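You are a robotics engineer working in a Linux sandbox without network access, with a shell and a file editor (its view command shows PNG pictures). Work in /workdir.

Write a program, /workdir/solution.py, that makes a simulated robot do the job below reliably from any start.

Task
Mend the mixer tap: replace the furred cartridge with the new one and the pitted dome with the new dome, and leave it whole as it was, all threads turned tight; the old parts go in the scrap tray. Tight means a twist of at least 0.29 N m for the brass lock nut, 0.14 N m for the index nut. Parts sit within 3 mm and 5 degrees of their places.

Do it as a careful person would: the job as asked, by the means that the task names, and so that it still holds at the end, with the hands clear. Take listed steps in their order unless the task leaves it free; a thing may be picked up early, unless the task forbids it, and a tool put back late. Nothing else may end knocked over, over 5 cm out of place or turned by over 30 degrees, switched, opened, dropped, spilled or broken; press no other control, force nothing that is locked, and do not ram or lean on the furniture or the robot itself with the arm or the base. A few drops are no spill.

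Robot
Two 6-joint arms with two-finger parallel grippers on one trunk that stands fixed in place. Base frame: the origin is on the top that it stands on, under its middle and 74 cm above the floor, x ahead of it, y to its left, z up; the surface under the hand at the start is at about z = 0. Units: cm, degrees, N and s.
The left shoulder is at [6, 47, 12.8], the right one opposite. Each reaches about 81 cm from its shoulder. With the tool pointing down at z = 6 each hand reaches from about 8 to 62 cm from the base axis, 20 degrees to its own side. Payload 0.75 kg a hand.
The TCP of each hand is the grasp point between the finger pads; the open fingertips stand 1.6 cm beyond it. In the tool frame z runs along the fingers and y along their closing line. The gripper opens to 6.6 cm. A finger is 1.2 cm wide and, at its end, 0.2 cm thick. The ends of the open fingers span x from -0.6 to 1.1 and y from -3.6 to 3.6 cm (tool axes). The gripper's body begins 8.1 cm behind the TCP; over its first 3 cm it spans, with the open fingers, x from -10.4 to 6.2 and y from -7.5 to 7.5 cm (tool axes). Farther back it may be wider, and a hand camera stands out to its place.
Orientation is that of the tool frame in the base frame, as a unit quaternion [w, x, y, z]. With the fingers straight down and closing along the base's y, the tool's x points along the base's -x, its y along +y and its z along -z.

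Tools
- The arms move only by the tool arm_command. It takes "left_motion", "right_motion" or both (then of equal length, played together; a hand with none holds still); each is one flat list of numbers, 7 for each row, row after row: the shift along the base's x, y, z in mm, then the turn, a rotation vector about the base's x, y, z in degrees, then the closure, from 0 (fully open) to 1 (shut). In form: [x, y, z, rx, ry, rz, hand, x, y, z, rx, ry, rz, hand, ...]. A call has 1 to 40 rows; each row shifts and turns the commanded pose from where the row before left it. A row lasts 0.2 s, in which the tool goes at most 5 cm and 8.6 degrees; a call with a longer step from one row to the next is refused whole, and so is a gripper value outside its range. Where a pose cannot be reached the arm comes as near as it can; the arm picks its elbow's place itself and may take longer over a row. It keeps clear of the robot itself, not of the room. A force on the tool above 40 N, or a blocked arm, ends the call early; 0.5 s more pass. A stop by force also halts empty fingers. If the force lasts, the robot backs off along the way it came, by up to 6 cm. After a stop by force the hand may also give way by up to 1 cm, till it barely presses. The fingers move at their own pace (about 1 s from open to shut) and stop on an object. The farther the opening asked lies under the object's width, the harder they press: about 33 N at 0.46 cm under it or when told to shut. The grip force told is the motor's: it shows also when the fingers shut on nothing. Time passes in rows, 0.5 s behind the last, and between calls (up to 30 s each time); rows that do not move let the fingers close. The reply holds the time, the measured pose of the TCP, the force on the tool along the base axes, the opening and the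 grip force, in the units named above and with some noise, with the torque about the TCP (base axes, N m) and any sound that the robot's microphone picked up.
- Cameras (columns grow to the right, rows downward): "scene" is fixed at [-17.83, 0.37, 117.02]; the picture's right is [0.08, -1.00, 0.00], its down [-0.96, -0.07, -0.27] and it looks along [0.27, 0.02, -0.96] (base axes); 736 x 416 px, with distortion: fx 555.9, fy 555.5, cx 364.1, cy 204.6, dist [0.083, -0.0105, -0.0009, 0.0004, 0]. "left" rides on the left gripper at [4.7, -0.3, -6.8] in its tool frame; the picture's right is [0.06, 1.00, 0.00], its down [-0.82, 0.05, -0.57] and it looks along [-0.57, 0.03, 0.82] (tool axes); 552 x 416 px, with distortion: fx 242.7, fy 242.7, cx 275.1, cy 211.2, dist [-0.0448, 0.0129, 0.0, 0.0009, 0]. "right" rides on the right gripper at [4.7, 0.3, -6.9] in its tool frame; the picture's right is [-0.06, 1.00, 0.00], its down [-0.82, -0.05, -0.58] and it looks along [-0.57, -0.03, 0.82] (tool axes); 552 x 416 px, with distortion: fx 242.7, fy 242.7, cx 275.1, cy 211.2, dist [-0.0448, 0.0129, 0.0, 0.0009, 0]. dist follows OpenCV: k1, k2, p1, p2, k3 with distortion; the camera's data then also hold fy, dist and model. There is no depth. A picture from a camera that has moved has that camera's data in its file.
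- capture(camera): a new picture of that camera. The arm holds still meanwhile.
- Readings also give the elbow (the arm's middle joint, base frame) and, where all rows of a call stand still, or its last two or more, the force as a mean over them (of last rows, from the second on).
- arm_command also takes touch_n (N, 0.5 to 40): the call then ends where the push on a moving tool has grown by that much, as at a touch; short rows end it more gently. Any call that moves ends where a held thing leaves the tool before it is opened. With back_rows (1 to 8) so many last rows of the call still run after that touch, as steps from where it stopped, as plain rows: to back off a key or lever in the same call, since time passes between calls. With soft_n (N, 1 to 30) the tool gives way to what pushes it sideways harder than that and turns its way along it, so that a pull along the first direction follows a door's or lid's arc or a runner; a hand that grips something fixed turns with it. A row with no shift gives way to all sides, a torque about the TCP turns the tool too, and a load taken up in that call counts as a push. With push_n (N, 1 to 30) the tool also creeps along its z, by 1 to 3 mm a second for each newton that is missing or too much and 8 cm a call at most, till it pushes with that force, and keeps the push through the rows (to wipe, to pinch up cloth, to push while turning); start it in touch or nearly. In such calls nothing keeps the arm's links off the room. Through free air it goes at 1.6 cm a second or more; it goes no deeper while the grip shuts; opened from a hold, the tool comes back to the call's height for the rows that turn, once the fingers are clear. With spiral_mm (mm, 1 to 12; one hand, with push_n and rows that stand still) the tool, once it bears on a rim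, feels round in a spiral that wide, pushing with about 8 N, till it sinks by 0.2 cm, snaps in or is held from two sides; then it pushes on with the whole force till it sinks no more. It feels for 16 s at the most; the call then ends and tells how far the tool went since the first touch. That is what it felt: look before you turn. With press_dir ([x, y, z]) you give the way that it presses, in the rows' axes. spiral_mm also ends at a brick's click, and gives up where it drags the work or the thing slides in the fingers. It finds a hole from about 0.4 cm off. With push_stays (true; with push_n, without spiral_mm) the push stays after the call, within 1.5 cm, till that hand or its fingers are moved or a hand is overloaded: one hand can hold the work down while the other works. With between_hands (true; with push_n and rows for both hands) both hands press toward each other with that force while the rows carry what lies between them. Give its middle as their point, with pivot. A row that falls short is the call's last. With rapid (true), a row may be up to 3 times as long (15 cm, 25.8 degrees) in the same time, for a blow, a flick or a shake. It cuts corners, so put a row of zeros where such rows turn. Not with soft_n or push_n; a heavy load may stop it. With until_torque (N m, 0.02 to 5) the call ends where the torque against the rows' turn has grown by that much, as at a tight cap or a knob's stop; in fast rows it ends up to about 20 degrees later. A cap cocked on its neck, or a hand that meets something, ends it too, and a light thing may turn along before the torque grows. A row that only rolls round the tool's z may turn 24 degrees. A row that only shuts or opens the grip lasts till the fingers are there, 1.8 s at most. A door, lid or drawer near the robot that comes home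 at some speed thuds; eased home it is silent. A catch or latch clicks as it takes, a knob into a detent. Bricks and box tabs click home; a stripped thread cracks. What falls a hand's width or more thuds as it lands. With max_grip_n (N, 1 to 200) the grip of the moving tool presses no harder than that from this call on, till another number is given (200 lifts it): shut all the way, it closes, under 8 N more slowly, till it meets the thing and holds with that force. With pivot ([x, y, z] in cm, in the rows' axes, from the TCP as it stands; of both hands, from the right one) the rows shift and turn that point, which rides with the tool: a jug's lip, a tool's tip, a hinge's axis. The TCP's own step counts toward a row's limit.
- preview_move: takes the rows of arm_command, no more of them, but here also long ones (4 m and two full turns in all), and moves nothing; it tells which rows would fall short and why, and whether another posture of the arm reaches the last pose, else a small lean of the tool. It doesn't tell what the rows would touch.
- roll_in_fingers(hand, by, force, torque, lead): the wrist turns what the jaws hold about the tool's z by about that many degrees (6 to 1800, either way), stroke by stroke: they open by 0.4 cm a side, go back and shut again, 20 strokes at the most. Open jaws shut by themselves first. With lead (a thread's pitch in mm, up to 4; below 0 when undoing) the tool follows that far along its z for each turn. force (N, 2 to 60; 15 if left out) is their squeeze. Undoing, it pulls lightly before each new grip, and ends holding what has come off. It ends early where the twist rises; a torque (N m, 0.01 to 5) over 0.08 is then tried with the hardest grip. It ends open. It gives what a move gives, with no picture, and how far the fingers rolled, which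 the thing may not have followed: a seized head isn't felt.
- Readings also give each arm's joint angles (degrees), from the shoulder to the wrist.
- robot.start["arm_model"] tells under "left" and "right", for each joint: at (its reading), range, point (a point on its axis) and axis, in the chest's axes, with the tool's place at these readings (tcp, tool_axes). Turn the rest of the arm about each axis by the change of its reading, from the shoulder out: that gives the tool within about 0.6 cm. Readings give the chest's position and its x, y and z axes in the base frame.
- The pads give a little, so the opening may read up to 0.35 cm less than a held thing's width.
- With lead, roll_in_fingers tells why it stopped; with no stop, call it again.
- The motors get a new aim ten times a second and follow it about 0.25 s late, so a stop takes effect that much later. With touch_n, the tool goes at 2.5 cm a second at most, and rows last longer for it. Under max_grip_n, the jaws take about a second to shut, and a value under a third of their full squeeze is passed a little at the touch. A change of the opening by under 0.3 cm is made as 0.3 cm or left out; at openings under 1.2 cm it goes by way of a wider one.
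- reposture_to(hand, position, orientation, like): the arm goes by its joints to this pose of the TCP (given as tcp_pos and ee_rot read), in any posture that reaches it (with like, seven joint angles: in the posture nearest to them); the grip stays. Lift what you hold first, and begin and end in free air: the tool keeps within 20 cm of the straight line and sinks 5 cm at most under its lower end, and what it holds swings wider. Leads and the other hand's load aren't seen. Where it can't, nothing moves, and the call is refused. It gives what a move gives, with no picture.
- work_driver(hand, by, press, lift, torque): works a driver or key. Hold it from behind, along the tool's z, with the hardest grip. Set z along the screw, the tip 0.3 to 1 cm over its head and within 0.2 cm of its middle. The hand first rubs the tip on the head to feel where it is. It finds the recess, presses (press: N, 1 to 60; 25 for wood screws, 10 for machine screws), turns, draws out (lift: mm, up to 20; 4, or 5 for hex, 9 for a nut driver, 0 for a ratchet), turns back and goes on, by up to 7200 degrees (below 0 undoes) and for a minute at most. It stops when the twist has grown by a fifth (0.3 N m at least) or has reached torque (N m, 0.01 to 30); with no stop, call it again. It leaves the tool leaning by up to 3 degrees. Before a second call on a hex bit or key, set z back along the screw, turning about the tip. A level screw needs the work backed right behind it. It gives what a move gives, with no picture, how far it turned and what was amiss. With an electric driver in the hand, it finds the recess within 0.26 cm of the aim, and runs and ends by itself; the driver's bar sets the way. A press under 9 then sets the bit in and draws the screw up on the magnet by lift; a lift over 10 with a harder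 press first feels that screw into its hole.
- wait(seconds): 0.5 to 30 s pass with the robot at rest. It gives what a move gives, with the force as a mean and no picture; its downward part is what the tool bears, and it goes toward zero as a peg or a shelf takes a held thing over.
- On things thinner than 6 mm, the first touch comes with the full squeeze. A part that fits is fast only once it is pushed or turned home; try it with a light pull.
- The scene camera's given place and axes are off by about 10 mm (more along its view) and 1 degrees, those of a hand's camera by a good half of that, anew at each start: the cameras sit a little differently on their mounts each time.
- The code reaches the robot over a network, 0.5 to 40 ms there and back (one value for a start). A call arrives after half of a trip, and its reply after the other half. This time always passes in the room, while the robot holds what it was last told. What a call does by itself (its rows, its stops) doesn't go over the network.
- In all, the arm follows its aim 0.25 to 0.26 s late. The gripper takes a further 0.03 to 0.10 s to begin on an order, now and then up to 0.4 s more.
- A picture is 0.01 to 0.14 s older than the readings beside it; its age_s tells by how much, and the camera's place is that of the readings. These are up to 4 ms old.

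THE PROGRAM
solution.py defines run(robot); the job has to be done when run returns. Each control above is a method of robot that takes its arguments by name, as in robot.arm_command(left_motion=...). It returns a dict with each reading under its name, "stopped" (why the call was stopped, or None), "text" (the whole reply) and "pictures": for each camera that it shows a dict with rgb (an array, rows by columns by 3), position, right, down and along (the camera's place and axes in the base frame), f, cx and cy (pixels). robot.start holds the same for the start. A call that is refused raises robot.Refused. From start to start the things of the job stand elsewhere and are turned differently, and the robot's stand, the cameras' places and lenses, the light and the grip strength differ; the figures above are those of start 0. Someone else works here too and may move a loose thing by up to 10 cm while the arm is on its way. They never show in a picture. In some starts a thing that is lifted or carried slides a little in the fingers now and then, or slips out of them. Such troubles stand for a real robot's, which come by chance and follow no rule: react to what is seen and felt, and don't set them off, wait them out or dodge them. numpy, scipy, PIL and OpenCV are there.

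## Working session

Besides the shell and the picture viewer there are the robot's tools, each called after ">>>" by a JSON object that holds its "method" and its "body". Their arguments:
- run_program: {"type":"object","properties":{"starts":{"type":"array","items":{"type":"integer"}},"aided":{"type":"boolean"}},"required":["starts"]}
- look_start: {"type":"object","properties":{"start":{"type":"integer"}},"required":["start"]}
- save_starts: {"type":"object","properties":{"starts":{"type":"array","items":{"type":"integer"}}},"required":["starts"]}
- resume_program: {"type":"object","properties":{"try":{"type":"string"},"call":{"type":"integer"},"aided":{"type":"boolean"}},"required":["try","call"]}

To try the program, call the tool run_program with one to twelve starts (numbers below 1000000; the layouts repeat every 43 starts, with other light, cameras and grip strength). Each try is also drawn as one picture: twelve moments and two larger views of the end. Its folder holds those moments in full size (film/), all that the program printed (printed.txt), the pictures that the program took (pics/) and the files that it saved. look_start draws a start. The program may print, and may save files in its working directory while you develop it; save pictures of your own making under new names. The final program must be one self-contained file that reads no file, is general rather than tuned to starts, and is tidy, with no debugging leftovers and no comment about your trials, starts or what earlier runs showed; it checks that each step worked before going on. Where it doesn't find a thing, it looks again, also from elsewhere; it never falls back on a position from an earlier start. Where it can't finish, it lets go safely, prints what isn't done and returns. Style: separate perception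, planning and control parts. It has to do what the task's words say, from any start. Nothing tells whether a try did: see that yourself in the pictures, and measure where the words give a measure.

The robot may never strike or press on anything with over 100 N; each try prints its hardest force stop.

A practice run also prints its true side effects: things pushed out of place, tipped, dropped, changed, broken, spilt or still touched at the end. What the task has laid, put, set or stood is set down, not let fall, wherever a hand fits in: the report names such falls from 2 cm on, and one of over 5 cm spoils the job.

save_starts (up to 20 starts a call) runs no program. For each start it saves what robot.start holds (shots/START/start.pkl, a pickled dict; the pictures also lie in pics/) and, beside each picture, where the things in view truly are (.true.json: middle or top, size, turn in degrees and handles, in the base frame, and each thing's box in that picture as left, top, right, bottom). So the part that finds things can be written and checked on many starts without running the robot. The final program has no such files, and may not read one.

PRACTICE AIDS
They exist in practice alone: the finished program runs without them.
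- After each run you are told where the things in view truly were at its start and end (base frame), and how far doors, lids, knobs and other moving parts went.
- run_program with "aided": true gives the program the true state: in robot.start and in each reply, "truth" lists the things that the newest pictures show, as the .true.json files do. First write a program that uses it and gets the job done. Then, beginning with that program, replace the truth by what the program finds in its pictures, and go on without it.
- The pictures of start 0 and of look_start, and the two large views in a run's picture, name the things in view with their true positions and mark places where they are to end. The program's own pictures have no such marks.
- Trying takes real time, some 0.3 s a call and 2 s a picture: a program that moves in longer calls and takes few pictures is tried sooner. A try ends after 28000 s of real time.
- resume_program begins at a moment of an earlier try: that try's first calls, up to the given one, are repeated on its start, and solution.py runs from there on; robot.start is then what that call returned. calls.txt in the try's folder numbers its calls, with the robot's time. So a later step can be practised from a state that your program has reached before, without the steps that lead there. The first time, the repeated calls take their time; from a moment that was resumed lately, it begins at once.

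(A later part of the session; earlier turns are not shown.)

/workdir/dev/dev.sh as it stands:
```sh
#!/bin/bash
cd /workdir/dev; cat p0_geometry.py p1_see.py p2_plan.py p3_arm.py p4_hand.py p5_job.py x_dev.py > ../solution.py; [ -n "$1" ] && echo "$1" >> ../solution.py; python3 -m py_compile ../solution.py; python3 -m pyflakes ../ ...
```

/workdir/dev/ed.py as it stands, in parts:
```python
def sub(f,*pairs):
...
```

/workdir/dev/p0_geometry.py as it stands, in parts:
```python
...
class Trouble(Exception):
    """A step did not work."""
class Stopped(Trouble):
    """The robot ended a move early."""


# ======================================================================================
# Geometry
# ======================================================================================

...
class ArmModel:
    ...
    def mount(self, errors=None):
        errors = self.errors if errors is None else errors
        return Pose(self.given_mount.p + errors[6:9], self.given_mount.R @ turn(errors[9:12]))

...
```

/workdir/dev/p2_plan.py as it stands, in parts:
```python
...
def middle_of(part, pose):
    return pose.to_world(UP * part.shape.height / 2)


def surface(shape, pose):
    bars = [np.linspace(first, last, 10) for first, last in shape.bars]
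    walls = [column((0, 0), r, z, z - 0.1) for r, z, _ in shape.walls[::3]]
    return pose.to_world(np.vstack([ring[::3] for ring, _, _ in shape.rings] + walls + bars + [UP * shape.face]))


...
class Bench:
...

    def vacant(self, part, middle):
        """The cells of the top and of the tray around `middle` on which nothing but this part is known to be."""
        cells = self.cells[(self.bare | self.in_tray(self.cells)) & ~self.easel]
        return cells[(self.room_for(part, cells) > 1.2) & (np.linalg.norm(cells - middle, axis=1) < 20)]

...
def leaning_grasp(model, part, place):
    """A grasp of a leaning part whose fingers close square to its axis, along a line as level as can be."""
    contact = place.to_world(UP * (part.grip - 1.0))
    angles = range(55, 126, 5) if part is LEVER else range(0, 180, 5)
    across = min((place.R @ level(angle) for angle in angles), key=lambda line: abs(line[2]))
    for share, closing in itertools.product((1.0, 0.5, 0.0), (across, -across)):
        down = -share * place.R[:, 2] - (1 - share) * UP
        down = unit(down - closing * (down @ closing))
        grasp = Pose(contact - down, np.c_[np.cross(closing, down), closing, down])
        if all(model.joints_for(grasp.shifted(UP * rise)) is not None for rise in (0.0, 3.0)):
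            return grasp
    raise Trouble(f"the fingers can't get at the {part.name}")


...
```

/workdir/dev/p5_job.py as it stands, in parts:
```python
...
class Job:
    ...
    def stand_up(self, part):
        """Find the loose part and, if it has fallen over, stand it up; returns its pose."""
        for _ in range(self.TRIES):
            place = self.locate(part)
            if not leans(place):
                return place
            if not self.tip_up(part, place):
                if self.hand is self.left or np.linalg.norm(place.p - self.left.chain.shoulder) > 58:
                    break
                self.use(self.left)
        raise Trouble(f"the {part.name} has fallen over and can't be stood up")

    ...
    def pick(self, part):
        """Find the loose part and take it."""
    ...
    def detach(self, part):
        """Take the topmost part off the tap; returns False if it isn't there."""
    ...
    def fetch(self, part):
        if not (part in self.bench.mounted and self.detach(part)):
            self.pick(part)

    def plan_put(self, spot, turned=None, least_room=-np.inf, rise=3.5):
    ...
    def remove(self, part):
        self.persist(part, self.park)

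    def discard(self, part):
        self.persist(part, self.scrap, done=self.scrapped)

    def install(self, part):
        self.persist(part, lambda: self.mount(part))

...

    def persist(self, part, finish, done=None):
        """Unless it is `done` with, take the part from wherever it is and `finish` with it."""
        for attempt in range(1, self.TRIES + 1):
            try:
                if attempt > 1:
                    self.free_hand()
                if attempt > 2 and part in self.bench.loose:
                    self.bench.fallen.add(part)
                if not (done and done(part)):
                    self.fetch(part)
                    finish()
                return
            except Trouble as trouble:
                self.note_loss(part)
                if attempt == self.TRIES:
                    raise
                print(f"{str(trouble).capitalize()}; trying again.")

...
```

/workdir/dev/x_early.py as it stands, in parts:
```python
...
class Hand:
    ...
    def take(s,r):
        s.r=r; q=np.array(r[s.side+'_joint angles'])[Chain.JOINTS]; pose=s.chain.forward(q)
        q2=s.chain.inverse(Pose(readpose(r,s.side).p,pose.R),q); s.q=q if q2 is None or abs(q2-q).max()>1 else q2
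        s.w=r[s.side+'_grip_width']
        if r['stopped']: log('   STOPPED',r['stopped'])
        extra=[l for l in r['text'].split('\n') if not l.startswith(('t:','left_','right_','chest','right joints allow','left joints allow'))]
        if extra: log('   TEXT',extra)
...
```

```bash
cd /workdir; cp solution.py solution_v2.py; ls runs/056_start411 runs/056_start411/pics | head -80; tail -150 runs/056_start411/calls.txt | cut -c1-160 | head -120
```

```text
runs/056_start411:
calls.txt
film
film.png
pics
printed.txt
solution.py

runs/056_start411/pics:
000_left.json
000_left.png
000_right.json
000_right.png
000_scene.json
000_scene.png
005_right.json
005_right.png
009_right.json
009_right.png
012_right.json
012_right.png
016_right.json
016_right.png
019_right.json
019_right.png
023_right.json
023_right.png
026_right.json
026_right.png
030_right.json
030_right.png
033_right.json
033_right.png
037_right.json
037_right.png
042_right.json
042_right.png
047_right.json
047_right.png
050_right.json
050_right.png
054_right.json
054_right.png
059_right.json
059_right.png
063_right.json
063_right.png
066_right.json
066_right.png
070_right.json
070_right.png
073_right.json
073_right.png
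078_right.json
078_right.png
085_right.json
085_right.png
200_right.json
200_right.png
204_right.json
204_right.png
209_right.json
209_right.png
224_right.json
224_right.png
231_right.json
231_right.png
252_right.json
252_right.png
257_right.json
257_right.png
262_right.json
262_right.png
277_right.json
277_right.png
284_right.json
284_right.png
304_right.json
304_right.png
309_right.json
349 410.8 s arm_command
350 411.8 s arm_command
351 412.8 s arm_command
352 413.8 s arm_command
353 414.7 s arm_command
354 415.7 s arm_command
355 416.6 s arm_command
356 417.6 s arm_command
357 418.5 s arm_command
358 419.5 s arm_command
359 420.4 s arm_command
360 423.0 s arm_command
361 424.0 s arm_command
362 424.9 s arm_command
363 425.9 s arm_command
364 426.9 s arm_command
365 427.9 s arm_command
366 428.8 s arm_command
367 429.8 s arm_command
368 431.2 s arm_command
369 432.1 s arm_command
370 433.1 s arm_command
371 434.0 s arm_command
372 435.0 s arm_command
373 435.9 s arm_command
374 436.9 s arm_command
375 437.8 s arm_command
376 438.8 s arm_command
377 439.7 s arm_command
378 440.7 s arm_command
379 443.6 s arm_command
380 444.6 s arm_command
381 444.6 s capture
382 446.2 s arm_command
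383 447.0 s reposture_to
384 450.6 s arm_command
385 451.6 s arm_command
386 452.9 s arm_command
387 453.7 s reposture_to
388 454.9 s arm_command
389 456.1 s arm_command
390 457.0 s arm_command
391 457.1 s capture
392 460.2 s arm_command
393 461.1 s arm_command
394 461.2 s capture
395 466.3 s arm_command
396 467.3 s arm_command
397 467.3 s capture
398 469.9 s arm_command
399 472.1 s arm_command
400 473.0 s arm_command
401 473.1 s capture
402 475.1 s arm_command
403 479.2 s arm_command
404 482.0 s arm_command
405 482.9 s arm_command
406 482.9 s capture
407 485.5 s arm_command
408 490.1 s arm_command
409 492.8 s arm_command
410 493.8 s arm_command
411 493.8 s capture
412 499.4 s arm_command
413 500.3 s arm_command
414 502.7 s arm_command
415 507.4 s arm_command
416 508.3 s arm_command
417 508.4 s capture
418 511.5 s arm_command
419 512.4 s arm_command
420 512.5 s capture
421 517.7 s arm_command
422 518.6 s arm_command
423 518.7 s capture
424 520.9 s arm_command
425 523.0 s arm_command
426 524.0 s arm_command
427 524.0 s capture
428 526.0 s arm_command
429 530.1 s arm_command
430 532.8 s arm_command
431 533.8 s arm_command
432 533.8 s capture
433 536.3 s arm_command
434 540.9 s arm_command
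435 543.6 s arm_command
436 544.6 s arm_command
437 544.6 s capture
438 549.6 s arm_command
439 550.5 s arm_command
440 552.9 s arm_command
441 557.6 s arm_command
442 558.6 s arm_command
443 558.6 s capture
444 561.7 s arm_command
445 562.6 s arm_command
446 562.7 s capture
447 567.8 s arm_command
448 568.8 s arm_command
449 569.7 s arm_command
450 569.8 s capture
451 572.0 s arm_command
452 574.1 s arm_command
453 575.1 s arm_command
454 575.1 s capture
455 577.2 s arm_command
456 581.1 s arm_command
457 583.9 s arm_command
458 584.8 s arm_command
459 584.9 s capture
460 587.4 s arm_command
461 592.0 s arm_command
462 594.7 s arm_command
463 595.7 s arm_command
464 595.7 s capture
465 601.0 s arm_command
466 601.7 s arm_command
467 604.1 s arm_command
468 608.8 s arm_command
```

View /workdir/runs/056_start411/film.png

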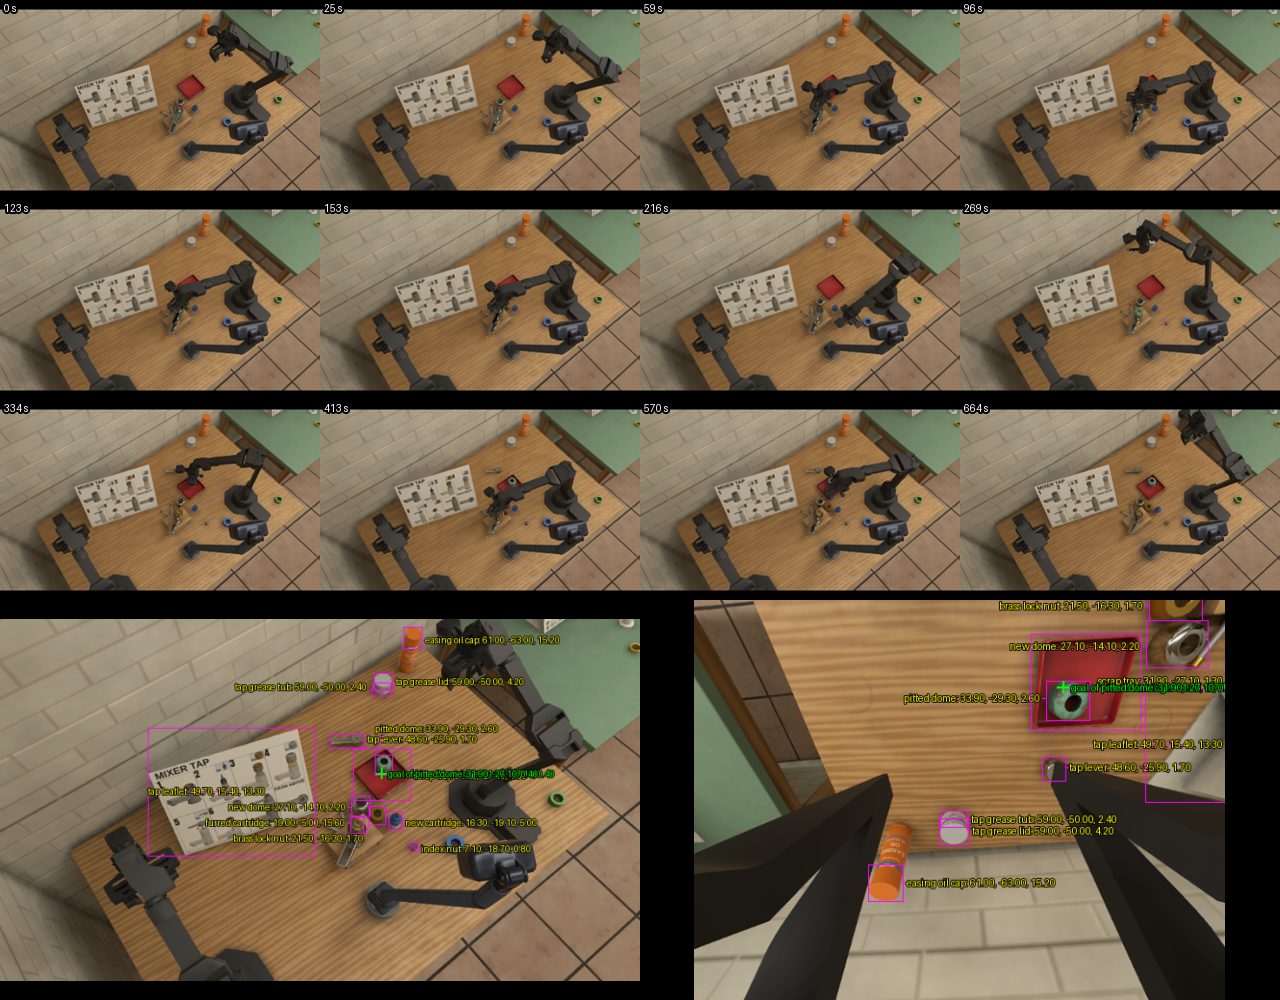

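```bash
cd /workdir/dev; cat x_dev.py; cat ed.py; cat rl.py | head -60
```

```text
# ---- development harness: logging only ----
import pickle,time,traceback,os,resource
np.set_printoptions(precision=2, suppress=True, linewidth=220)
LOGF=None; META=[]; DEV=dict(n=0,truth=None,job=None,depth=0,pic=0,t=0)
def log(*a):
    global LOGF
    if LOGF is None: LOGF=open('log.txt','w')
    print('%4d'%DEV['n']+' '*DEV['depth'],*a,file=LOGF); LOGF.flush()
class Spy:
    def __init__(s,robot): s.robot=robot; s.start=robot.start; s.Refused=robot.Refused
    def __getattr__(s,name):
        def f(**kw):
            DEV['n']+=1; r=getattr(s.robot,name)(**kw)
            if name=='capture': DEV['truth']=r.get('truth'); DEV['pic']+=1; return r
            extra=[l for l in r['text'].split('\n') if l and not l.startswith(('t:','left_','right_','chest','right joints allow','left joints allow','stops so far','taken'))]
            if extra: log('TEXT',name,extra)
            DEV['t']=r['t']
            return r
        return f
def fmt(x):
    if isinstance(x,Part): return x.name
    if isinstance(x,Shape): return next((p.name for p in ALLP if p.shape is x),'shape')
    if isinstance(x,Pose): return '%s/%.0f'%(x.p,heading(x.R[:,0])) if x.R[2,2]>0.5 else '%s/side%.0f'%(x.p,heading(x.R[:,2])) if x.R[2,2]>-0.3 else '%s/y%.0f/t%.0f'%(x.p,yaw_of(x),np.degrees(np.arccos(min(1,-x.R[2,2]))))
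    if isinstance(x,Sighting): return '%s s%.2f'%(fmt(x.pose),x.score)
    if isinstance(x,Grasp): return '%s room %.1f'%(fmt(x.pose),x.room)
    if isinstance(x,float): return '%.2f'%x
    if isinstance(x,np.ndarray): return str(x) if x.size<=6 and x.ndim==1 else '.'
    if isinstance(x,(list,tuple)): return '['+', '.join(fmt(v) for v in x[:3])+']'
    if isinstance(x,(View,Hand,Job,ArmModel)) or callable(x): return getattr(x,'side','') or '.'
    return str(x)
ALLP=[INDEX_NUT,LEVER,LOCK_NUT,OLD_DOME,NEW_DOME,OLD_CARTRIDGE,NEW_CARTRIDGE]
def truth_of(part):
    for t in DEV['truth'] or []:
        if part.name in t['name'] and 'centre' in t:
            c=np.array([*t['centre'][:2],t['foot_top_z'][0]],float)
            if part is LEVER: c-=level(t['yaw']+270)*3.45
            return c,t['yaw']+270,t['tilt']
def traced(cls,name,enter=False,after=None):
    f=getattr(cls,name)
    def g(*a,**k):
        if enter: log('>',name,*map(fmt,a[1:])); DEV['depth']+=1
        try: r=f(*a,**k)
        except Trouble as e:
            if not getattr(e,'told',0): e.told=1; log('!! TROUBLE in',name,e,'p',DEV['job'].hand.pose.p,'w',DEV['job'].hand.width)
            raise
        finally: DEV['depth']-=enter
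        if not enter: log(name,*map(fmt,a[1:]),'->',fmt(r),*(after(a,r) if after else ()))
        return r
    setattr(cls,name,g)
for n in('tip_up','survey','remove','discard','stand_up','seek_fallen','seek_standing','install','pick','detach','park','scrap','mount','locate','locate_tray','free_hand','sits','check_scrap'): traced(Job,n,True)
for n in('plan_pick','plan_put'): traced(Job,n)
for n in('grip','grip_on_tap','set_down','unscrew','screw_on','lower_onto_tap','push_home','calibrate','turn_over'): traced(Hand,n,True)
def vs(h,part,pose):
    t=truth_of(part)
    if not t or pose is None: return ()
    T=DEV.get('tap'); return ('TRUE',t[0],'tilt',t[2],'err',pose.p-t[0]-(h.tap-T if T is not None else 0))
traced(Hand,'measure',after=lambda a,r:vs(a[0],a[1],r))
traced(Hand,'inspect',after=lambda a,r:(a[0].part.name,'hold',a[0].hold.p,'pitch %.1f'%upright_pitch(a[0].hold),'s%.2f'%DEV['held'].score,*vs(a[0],a[0].part,a[0].pose@a[0].hold)))
traced(Hand,'slide',after=lambda a,r:('p',a[0].pose.p,'F',a[0].force))
traced(Hand,'close'); traced(Hand,'see_on_tap',after=lambda a,r:('s%.2f'%DEV['ontap'].score,*vs(a[0],a[1],r))); traced(Hand,'_tighten',after=lambda a,r:('z %.2f'%a[0].pose.p[2],np.array(DEV.pop('tw',[])[-22:])))
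traced(Calibration,'fit_fingers'); traced(Calibration,'swing')
traced(Calibration,'fit_tap',after=lambda a,r:([len(m[1]) for m in a[0].marks],'q',a[0].quality(),a[0].model.errors,a[0].tap))
_roll=Hand.roll
def roll(s,a,**k):
    r=_roll(s,a,**k)
    if 0<a<50: DEV.setdefault('tw',[]).append(s.twist)
    return r
Hand.roll=roll
_settle=Hand.settle
def settle(s,g,point=(0,0,0),**k):
    n=DEV['n']; _settle(s,g,point,**k)
    if DEV['n']-n>8: log('settle slow',DEV['n']-n,s.error(g,point),'elbow %.0f'%s.q[2])
Hand.settle=settle
_find,_held,_ontap=find,find_held,find_on_tap
def find_on_tap(view,shape,seat,rise):
    r=DEV['ontap']=_ontap(view,shape,seat,rise); META.append(dict(kind='ontap',pic=view.pic,shape=fmt(shape),near=tuple(seat),reach=rise,cam=tuple(view.camera),res=[(tuple(r.pose),r.score)])); return r
_read=Arm._read
def read(s,r):
    _read(s,r)
    if hasattr(s,'aim'):
        st=[f.name for f in traceback.extract_stack() if f.name not in('g','read','_call','_send','_follow','f','<lambda>')][-4:]
        DEV.setdefault('cf',open('steps.txt','w')) if 'cf' not in DEV else 0
        print(DEV['n'],s.side[0],'/'.join(st),s.pose.p,'j6 %.0f'%s.q[5],'F',s.force,'tw %.2f w %.2f'%(s.twist,s.width),'lag',s.aim-s.q,file=DEV['cf'],flush=True)
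Arm._read=read
def find(view,shape,near,reach,*a,**k):
    r=_find(view,shape,near,reach,*a,**k); META.append(dict(kind='find',pic=view.pic,shape=fmt(shape),near=tuple(near),reach=reach,cam=tuple(view.camera),res=[(tuple(x.pose),x.score) for x in r]))
    if DEV['job'].bench.tap and 'locate' in ''.join(x.name for x in traceback.extract_stack()) or reach in(3.,2.): log('   find',view.pic,fmt(shape),fmt(r))
    return r
def find_held(view,shape,exp):
    r=DEV['held']=_held(view,shape,exp); META.append(dict(kind='held',pic=view.pic,shape=fmt(shape),near=tuple(exp),cam=tuple(view.camera),res=[(tuple(r.pose),r.score)])); return r
_vinit=View.__init__
def vinit(s,rgb,lens,camera,covered=(),joints=None):
    _vinit(s,rgb,lens,camera,covered,joints); s.pic=DEV['pic']; h=DEV['job'].hand
    META.append(dict(kind='view',pic=s.pic,lens=lens.__dict__,cam=tuple(camera),covered=covered,q=joints,side=h.side,w=h.width,tool=tuple(h.pose),errors=h.model.errors.copy(),truth=DEV['truth'],tap=h.tap))
View.__init__=vinit
_survey=Job.survey
def survey(s):
    T={t['name']:t for t in s.robot.start.get('truth',[])}
    _survey(s); b=s.bench
    if 'index nut' in T: DEV['tap']=at_height(T['index nut']['centre'],0)
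    log('TAP',fmt(b.tap),'true',DEV.get('tap'),'lever %.1f'%b.lever_heading,'tray',fmt(b.tray),T.get('scrap tray',{}).get('centre'),[(p.name,v.p,T.get(p.name,{}).get('centre')) for p,v in b.loose.items()])
    im=np.zeros((*b.bare.shape,3),np.uint8); im[b.seen]=90; im[b.bare]=(90,160,210); im[b.white&~b.bare]=255; im=cv2.resize(im,None,fx=5,fy=5,interpolation=0)
    for P,col in((b.clutter(),None),(b.things(),(0,160,0))):
        for x,y,z in P[np.argsort(P[:,2])]: cv2.circle(im,(int((y+72.5)*5),int((x+14.5)*5)),1,col or ((0,0,255) if z>5 else (255,0,0)),-1)
    cv2.imwrite('map.png',im[::-1,::-1])
Job.survey=survey
_jinit=Job.__init__
def jinit(s,robot): _jinit(s,robot); DEV['job']=s
Job.__init__=jinit
_steps=Job.steps
Job.steps=lambda s:_steps(s)[:globals().get('NSTEPS',99)]
_run=run
for _n in ('survey','persist'):
    def _w(f):
        def g(*a,**k):
            try: return f(*a,**k)
            except Trouble: raise
            except Exception: log('CRASH',traceback.format_exc()); raise
        return g
    setattr(Job,_n,_w(getattr(Job,_n)))
def run(robot):
    t0=time.time(); c0=time.process_time()
    try: _run(Spy(robot))
    except Exception: log(traceback.format_exc()); raise
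    finally:
        log('END t',DEV['t'],'real %.0f cpu %.0f mem %.0f'%(time.time()-t0,time.process_time()-c0,resource.getrusage(resource.RUSAGE_SELF).ru_maxrss/1024))
        h=DEV['job'].right; pickle.dump(dict(meta=META,errors=h.model.errors,tap=h.tap,start={k:v for k,v in robot.start.items()}),open('meta.pkl','wb'))
_lean=find_leaning
def find_leaning(views,shape,seat,rise):
    r=_lean(views,shape,seat,rise); a=r.pose.R[:,2]; part=next(p for p in ALLP if p.shape is shape)
    log('find_leaning',[v.pic for v in views],fmt(r),'tilt %.0f dir %.0f'%(np.degrees(np.arccos(a[2])),heading(a)),'mid',r.pose.to_world(UP*shape.height/2),[(t['centre'],t['tilt']) for t in DEV['truth'] or [] if part.name in t['name']]); return r
_carry=Hand.carry
def carry(s,part):
    done=DEV.setdefault('dropped',set())
    if part.name in globals().get('DROP',()) and part not in done and part in s.bench.mounted:
        done.add(part); rng=np.random.default_rng(int(os.getcwd().split('start')[-1])*100+ALLP.index(part))
        lo,hi={INDEX_NUT:(1.2,3.2),LEVER:(2,4),OLD_DOME:(3,4.8),LOCK_NUT:(3,4.8),OLD_CARTRIDGE:(3.6,5.2)}[part]
        z=part.seat+rng.uniform(lo,hi); off=level(rng.uniform(0,360))*rng.uniform(0.05,0.15 if part is INDEX_NUT else 0.25)
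        s.part=part; s.bench.take_off(part)
        goal=s.pose.shifted(at_height(s.tap+off,z)-s.foot); goal=s.model.reaching(goal)
        s.glide(goal,0.6); s.settle(goal); log('DROP',part.name,'foot',s.foot-s.tap)
        s.open(min(6.6,part.width+1.0)); s.rest(4); raise Trouble('test drop')
    return _carry(s,part)
Hand.carry=carry
_lower=Hand.lower_onto_tap
def lower(s,turned):
    part=s.part; done=DEV.setdefault('dropped2',set())
    if part.name in globals().get('DROP2',()) and part not in done:
        done.add(part); rng=np.random.default_rng(int(os.getcwd().split('start')[-1])*100+50+ALLP.index(part))
        z=FITTINGS[part].entry+rng.uniform(0.2,1.3); off=level(rng.uniform(0,360))*rng.uniform(0.05,0.15 if part is INDEX_NUT else 0.25)
        above=s.placing(Pose(at_height(s.tap,max(FITTINGS[part].entry,s.bench.top)+1.3),turned)); s.go(s.model.reaching(above) or above); s.inspect()
        goal=s.placing(Pose(at_height(s.tap+off,z),turned)); goal=s.model.reaching(goal)
        s.settle(goal,s.hold.p); log('DROP',part.name,'foot',s.foot-s.tap)
        s.open(min(6.6,part.width+1.0)); s.rest(4); raise Trouble('test drop')
    return _lower(s,turned)
Hand.lower_onto_tap=lower

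def tmid(part): return [(t['centre'],t['tilt']) for t in DEV['truth'] or [] if part.name in t['name']]
_bf=best_fit
def best_fit(views,shape,poses,shifts,spread):
    r=_bf(views,shape,poses,shifts,spread); DEV.setdefault('bf',[]).append(r)
    for v in views: META.append(dict(kind='fit',pic=v.pic,shape=fmt(shape),cam=tuple(v.camera),res=[(tuple(r.pose),r.score)]))
    return r
_ff=find_fallen
def find_fallen(views,shape,spot):
    DEV['bf']=[]; t=time.process_time(); out=_ff(views,shape,spot); r=next((s for s in DEV['bf'] if s.pose is out),max(DEV['bf'],key=lambda s:s.score)); part=next(p for p in ALLP if p.shape is shape)
    del META[-len(DEV['bf'])*len(views):]
    for v in views: META.append(dict(kind='fallen',pic=v.pic,shape=fmt(shape),cam=tuple(v.camera),spot=spot,pics=[w.pic for w in views],res=[(tuple(r.pose),r.score)]))
    log('find_fallen',[v.pic for v in views],spot,fmt(r),'all',['%.2f'%s.score for s in DEV['bf']],'mid',r.pose.to_world(UP*shape.height/2),tmid(part),'%.0fs'%(time.process_time()-t),'OK' if out else 'NO'); return out
_fc=find_covered
_patches=patches
def patches(m):
    r=_patches(m); DEV['areas']=[round(float(p.sum())*0.09,1) for p in r if p.sum()*0.09>0.5]; return r
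def find_covered(views,vacant,shape):
    height=shape.radius; r=_fc(views,vacant,shape); log('areas',DEV['areas'],'largest %.0f'%(5*shape.size*shape.radius)); META.append(dict(kind='covered',pic=-1,pics=[v.pic for v in views],vacant=vacant,height=height,res=[])); log('find_covered',[v.pic for v in views],[tuple(np.round(p[:2],1).tolist()) for p in r]); return r
_fg=fallen_grasp
def fallen_grasp(model,obstacles,part,place,pitches):
    r=_fg(model,obstacles,part,place,pitches)
    if 'plan_put' not in ''.join(x.name for x in traceback.extract_stack()) and part.name in globals().get('ENDS',()) and on_side(place) and _eg(model,obstacles,part,place) and part not in DEV.get('ends',()): r=None
    if 'plan_put' not in ''.join(x.name for x in traceback.extract_stack()): log('fallen_grasp',len(pitches),fmt(r))
    return r
_eg=end_grasp
def end_grasp(*a):
    r=_eg(*a); log('end_grasp',fmt(r)); DEV.setdefault('ends',[]).append(a[2]); return r
_sib=spot_is_bare
def spot_is_bare(v,sh,p):
    r=_sib(v,sh,p); log('spot_is_bare',v.pic,r); return r
def knock(job):
    h=job.hand; part=h.part; done=DEV.setdefault('knocked',set())
    names=globals().get('KNOCK',()); start=int(os.getcwd().split('start')[-1])
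    if not names or part.name!=names[start%len(names)] or part in done: return
    done.add(part); rng=np.random.default_rng(start*100+80+ALLP.index(part))
    off=level(rng.uniform(*globals().get('KDIR',(20,110))))*rng.uniform(2.0,5.0)
    goal=h.model.reaching(h.pose.shifted(at_height(h.tap+off,h.foot[2]+0.5)-h.foot))
    h.glide(goal,1.0); log('KNOCK',part.name,h.foot-h.tap); h.open(min(6.6,part.width+1.4)); h.rest(8); raise Trouble('test drop')
def spill(job):
    knock(job)
    """FALL={name:(tilt,height)}: let the part topple onto a bare spot, once."""
    h=job.hand; part=h.part; done=DEV.setdefault('fell',set())
    if part.name not in globals().get('FALL',{}) or part in done: return
    done.add(part); tilt,z=FALL[part.name]; rng=np.random.default_rng(int(os.getcwd().split('start')[-1])*100+70+ALLP.index(part))
    spot=job.bench.parking_spots(part,h.chain.shoulder,[])[0].p
    for k in range(400):
        goal=hand_pose(spot+UP*(z+part.grip+k//100),rng.uniform(0,360),upright_pitch(h.hold)+(tilt-k//100*6 if tilt>0 else 0))
        if tilt<0 and k==0: z+=0
        if tilt<0: goal=Pose(goal.p,turn((goal@h.hold).R[:,0]*tilt*rng.choice([-1,1]))@goal.R)
        q=h.model.joints_for(goal)
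        if q is not None and abs(q[5])<160 and clearance(h.model,q,6.6,job.bench.obstacles())>1.5 and route(h.model,h.q,goal,h.carry_height,h.width,job.bench.obstacles()): break
    else: log('no spill pose'); return
    h.go(goal); log('SPILL',part.name,h.foot); h.open(min(6.6,part.width+1.4)); h.rest(8); raise Trouble('test drop')
for n in('park','scrap','mount'):
    def wrapn(f):
        def g(s,*a): spill(s); return f(s,*a)
        return g
    setattr(Job,n,wrapn(getattr(Job,n)))
_use=Job.use
def use(s,h):
    if h is not s.hand: log('USE',h.side)
    _use(s,h)
Job.use=use
def sub(f,*pairs):
    s=open(f).read()
    for a,b in pairs:
        if isinstance(a,tuple):
            i=s.index(a[0]); j=s.index(a[1],i) if a[1] else len(s); s=s[:i]+b+s[j:]
        else:
            assert a in s,(f,a); s=s.replace(a,b)
    open(f,'w').write(s)
from see import *
exec(open('/workdir/dev/p2_plan.py').read())
BYNAME={p.name:p for p in PARTS.values()}
class Run:
    def __init__(s,tag):
        s.dir=sorted(glob.glob(f'/workdir/runs/{tag}*'))[-1]; d=pickle.load(open(s.dir+'/meta.pkl','rb')); s.__dict__.update(d)
        fs=[f for f in glob.glob(s.dir+'/pics/*.png') if not f.split('/')[-1].startswith('000')]
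        s.files=[None]+sorted(fs,key=lambda f:int(f.split('/')[-1].split('_')[0]))
        s.vm={m['pic']:m for m in s.meta if m['kind']=='view'}
        s.model=ArmModel(s.start,'right'); s.model.errors=s.errors
    def rgb(s,k): return cv2.imread(s.files[k])[...,::-1].copy()
    def view(s,k,cam=None):
        m=s.vm[k]; c=Pose(*cam) if cam is not None else (s.model.camera(m['q']) if m['side']=='right' and m['q'] is not None else Pose(*m['cam']))
        v=View(s.rgb(k),mk(Lens,m['lens']),c,m['covered'],m['q']); v.pic=k; return v
```

```bash
cd /workdir; grep -v "arm_command$" runs/056_start400/calls.txt | sed -n 55,150p | cut -c1-200; ls runs/056_start400/pics | grep png | tr '\n' ' '
```

```text
514 683.1 s capture
530 698.6 s capture
533 703.0 s reposture_to
537 707.8 s capture
566 740.8 s capture
568 743.5 s reposture_to
571 746.4 s capture
575 750.9 s capture
579 756.7 s capture
593 770.3 s capture
595 776.7 s reposture_to
598 781.5 s reposture_to
602 785.0 s capture
606 790.6 s capture
610 794.6 s capture
614 799.7 s capture
617 804.5 s capture
621 811.8 s capture
624 815.6 s capture
627 819.4 s capture
630 823.2 s capture
634 828.4 s capture
638 834.3 s capture
641 838.3 s capture
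646 848.1 s capture
659 861.0 s capture
661 864.2 s reposture_to
664 868.7 s capture
684 893.8 s capture
686 896.4 s reposture_to
690 901.8 s capture
695 910.5 s capture
742 980.4 s capture
744 983.3 s reposture_to
749 988.9 s capture
754 995.2 s capture
764 1005.8 s capture
766 1009.8 s reposture_to
770 1014.6 s capture
799 1048.0 s reposture_to
803 1054.6 s capture
931 1179.5 s capture
933 1182.5 s reposture_to
936 1187.8 s capture
941 1196.8 s capture
957 1212.8 s capture
959 1217.3 s reposture_to
963 1223.8 s capture
984 1249.2 s capture
986 1252.0 s reposture_to
989 1256.2 s capture
994 1263.2 s capture
1009 1278.5 s capture
1011 1282.6 s reposture_to
1014 1286.9 s capture
1038 1317.5 s capture
1040 1319.9 s reposture_to
1062 1348.4 s capture
1064 1350.9 s reposture_to
1067 1353.9 s capture
1072 1360.4 s capture
1081 1369.2 s capture
1083 1373.1 s reposture_to
1087 1377.8 s capture
1115 1414.0 s reposture_to
1118 1419.3 s capture
1313 1625.8 s capture
1314 1626.9 s reposture_to
1318 1632.3 s capture
1322 1637.1 s capture
1325 1640.1 s capture
1328 1643.0 s capture
1331 1646.6 s capture
1334 1649.5 s capture
000_left.png 000_right.png 000_scene.png 006_right.png 009_right.png 013_right.png 016_right.png 020_right.png 023_right.png 027_right.png 030_right.png 034_right.png 037_right.png 042_right.png 045_right.png 050_right.png 055_right.png 060_right.png 064_right.png 067_right.png 071_right.png 074_right.png 079_right.png 086_right.png 1000_right.png 1016_right.png 1022_right.png 1044_right.png 1049_right.png 1054_right.png 1069_right.png 1074_right.png 1099_right.png 1123_right.png 1128_right.png 1133_right.png 1142_right.png 1149_right.png 1180_right.png 126_right.png 133_right.png 1378_right.png 1383_right.png 1387_right.png 1390_right.png 1393_right.png 1396_right.png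 1399_right.png 140_right.png 177_right.png 182_right.png 188_right.png 311_right.png 318_right.png 322_right.png 338_right.png 346_right.png 373_right.png 380_right.png 385_right.png 398_right.png 405_right.png 423_right.png 429_right.png 433_right.png 437_right.png 450_right.png 458_right.png 553_right.png 558_right.png 562_right.png 579_right.png 586_right.png 616_right.png 621_right.png 625_right.png 629_right.png 643_right.png 653_left.png 657_left.png 661_left.png 665_left.png 668_left.png 672_left.png 675_left.png 679_left.png 682_left.png 686_left.png 690_left.png 693_left.png 698_left.png 711_left.png 717_left.png 737_left.png 743_left.png 749_left.png 797_right.png 804_right.png 809_right.png 819_right.png 826_right.png 859_right.png 990_right.png 995_right.png 
```

```bash
cd /workdir/dev; python3 - <<'E'
from ed import sub
sub('p0_geometry.py',('''    """The robot ended a move early."""
''','''    """The robot ended a move early."""


class Cramped(Trouble):
    """The hand has no room at a loose part."""
'''))
sub('p2_plan.py',('''    def vacant(self, part, middle):''','''    def neighbours(self, part):
        """The other loose parts that may be in the way of a hand at this one, the most troublesome first."""
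        middle = middle_of(part, self.loose[part])
        points = {other: surface(other.shape, pose) for other, pose in self.loose.items() if other is not part}
        room = {other: np.min(np.linalg.norm((some - middle)[:, :2], axis=1) - 0.6 * some[:, 2])
                for other, some in points.items()}
        return sorted((other for other in room if room[other] < part.shape.radius + 3.0), key=room.get)

    def vacant(self, part, middle):'''))
sub('p5_job.py',
('''raise Trouble(f"the {part.name} has fallen over and can't be stood up")''','''raise Cramped(f"the {part.name} has fallen over and can't be stood up")'''),
('''raise Trouble(f"the fingers can't get at the {part.name}")''','''raise Cramped(f"the fingers can't get at the {part.name}")'''),
('''        if not (part in self.bench.mounted and self.detach(part)):
            self.pick(part)
''','''        """Take the part off the tap or from where it lies; parts that leave the hand no room there are moved away."""
        if part in self.bench.mounted and self.detach(part):
            return
        try:
            self.pick(part)
        except Cramped:
            for other in self.bench.neighbours(part):
                with suppress(Cramped):
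                    self.persist(other, self.pick, self.park)
            self.pick(part)
'''),
("self.persist(part, self.park)","self.persist(part, self.fetch, self.park)"),
("self.persist(part, self.scrap, done","self.persist(part, self.fetch, self.scrap, done"),
("self.persist(part, lambda: self.mount(part))","self.persist(part, self.fetch, lambda: self.mount(part))"),
('''    def persist(self, part, finish, done=None):
        """Unless it is `done` with, take the part from wherever it is and `finish` with it."""''','''    def persist(self, part, take, finish, done=None):
        """Unless it is `done` with, `take` the part from wherever it is and `finish` with it."""'''),
("                    self.fetch(part)\n","                    take(part)\n"))
E
./dev.sh; grep -n "^Part\|^class Shape\|^[A-Z_]* = Part" -A2 p1_see.py | head -60; awk 'length>120' p*_*.py
```

```text
113:class Shape:
114-    """A turned part standing on z = 0. A row of its profile, from the foot to the top's middle,
115-    is (radius, height, whether a rim shows there, the paint up to the next row). `bars` are
--
217:INDEX_NUT = Part("index nut", Shape([
218-    (0.3, 0, True, None), (1.2, 0, True, None), *shoulder(1.2, 1.6, 0.3, None, 2), (0.9, 1.6, True, "red"),
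219-    (0.65, 1.6, True, None), (0.48, 1.6, True, "blue"), (0, 1.6, False, None)]), seat=19.7, grip=2.0, width=2.3)
220:LEVER = Part("lever", Shape([
221-    (0.5, 0, True, None), (2.18, 0, True, None), *shoulder(2.18, 2.4, 0.4, None, 2), (1.85, 2.4, True, "mirror"),
222-    (0.3, 2.4, True, None)], bars=[[(2.5, y, 2.1), (9, y, 3.3)] for y in (1, -1)]), seat=17.3, grip=2.0, width=4.34)
223:LOCK_NUT = Part("lock nut", Shape([
224-    (2.0, 0, True, None), (2.36, 0, True, None), (2.36, 3.3, True, "brass"), (1.35, 3.3, True, None)]),
225-    seat=13.0, grip=2.7, width=4.7)
226:OLD_DOME = Part("pitted dome", dome_shape("green", "green"), seat=12.9, grip=3.0, width=5.35)
227:NEW_DOME = Part("new dome", dome_shape(None, "grey", bore=1.3), seat=12.9, grip=3.0, width=5.35)
228:OLD_CARTRIDGE = Part("furred cartridge", cartridge_shape(None, "brass"), seat=10.6, grip=5.5, width=3.37)
229:NEW_CARTRIDGE = Part("new cartridge", cartridge_shape("blue", None), seat=10.6, grip=5.5, width=3.37)
230-TAP_BODY = Shape([(2.7, 0, False, None), (2.7, 12.9, True, None), (2.0, 12.9, False, "brass"),
231-                  (2.0, 13.9, True, "brass"), (1.8, 13.9, True, None)])
```

>>> {"method": "run_program", "body": {"starts": [400,411], "aided": true}}

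```text
start 400: the program ran to its end; ended at 1541 s after 1283 calls; force stops 0; side effects: none; picture: runs/057_start400/film.png
truly, at the start (base frame, cm): new cartridge middle [32.0, 10.9, 5.0], turned 52.0 degrees; new dome middle [18.8, -0.1, 2.2], turned -117.0 degrees; tap lever middle [32.3, -2.0, 19.0], turned -150.0 degrees; index nut middle [34.0, -5.0, 20.5], turned -150.0 degrees; pitted dome middle [34.0, -5.0, 15.1], turned -150.0 degrees; mixer scrap top [40.9, -22.5, 0.4], turned -82.0 degrees; tap leaflet middle [52.3, 33.4, 13.3], turned -110.0 degrees; scrap tray middle [40.9, -22.5, 1.3], turned -82.0 degrees; large float middle [15.0, -29.0, 1.3], turned -79.0 degrees
truly, at the end (base frame, cm): new cartridge middle [34.0, -4.9, 15.6], turned 96.0 degrees; new dome middle [34.0, -5.1, 15.1], turned 138.0 degrees; brass lock nut middle [34.0, -5.0, 14.7], turned -175.0 degrees; tap lever middle [32.4, -2.0, 19.0], turned -152.0 degrees; index nut middle [34.0, -5.0, 20.5], turned 169.0 degrees; furred cartridge middle [37.4, -19.8, 5.4], turned 164.0 degrees; pitted dome middle [43.4, -24.4, 2.6], turned -151.0 degrees; mixer scrap top [40.9, -22.5, 0.4], turned -82.0 degrees; tap leaflet middle [52.3, 33.4, 13.3], turned -110.0 degrees; large float middle [15.0, -29.0, 1.3], turned -79.0 degrees; small float middle [7.0, -65.0, 1.1], turned -7.0 degrees
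The lock nut is tightened to about 0.61 N m.
The index nut is tightened to about 0.27 N m.
The tap is mended.

start 411: the program ran to its end; ended at 1315 s after 1196 calls; force stops 0; side effects: none; picture: runs/057_start411/film.png
truly, at the start (base frame, cm): new cartridge middle [18.1, -18.4, 5.0], turned 56.0 degrees; new dome middle [27.1, -14.1, 2.2], turned -56.0 degrees; tap lever middle [17.3, -2.0, 19.0], turned -150.0 degrees; index nut middle [19.0, -5.0, 20.5], turned -150.0 degrees; pitted dome middle [19.0, -5.0, 15.1], turned -150.0 degrees; mixer scrap top [31.9, -27.1, 0.4], turned -91.0 degrees; scrap tray middle [31.9, -27.1, 1.3], turned -91.0 degrees; large float middle [0.0, -29.0, 1.3], turned -79.0 degrees; tap leaflet middle [49.7, 15.4, 13.3], turned -107.0 degrees
truly, at the end (base frame, cm): new dome middle [19.1, -4.9, 15.1], turned 80.0 degrees; tap lever middle [17.2, -2.1, 19.0], turned -149.0 degrees; index nut middle [19.0, -5.0, 20.5], turned -23.0 degrees; furred cartridge middle [28.9, -23.9, 5.4], turned 179.0 degrees; pitted dome middle [34.2, -29.2, 2.6], turned 89.0 degrees; mixer scrap top [31.9, -27.1, 0.4], turned -91.0 degrees; easing oil cap middle [61.0, -63.0, 15.2], turned -103.0 degrees; scrap tray middle [31.9, -27.1, 1.3], turned -91.0 degrees; tap grease lid middle [59.0, -50.0, 4.2], turned -86.0 degrees; tap leaflet middle [49.7, 15.4, 13.3], turned -107.0 degrees; tap grease tub middle [59.0, -50.0, 2.4], turned -86.0 degrees
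The part left the fingers; trying again.
The lock nut is tightened to about 0.49 N m.
The index nut is not where it was; trying again.
The index nut is tightened to about 0.25 N m.
The tap is mended.
```

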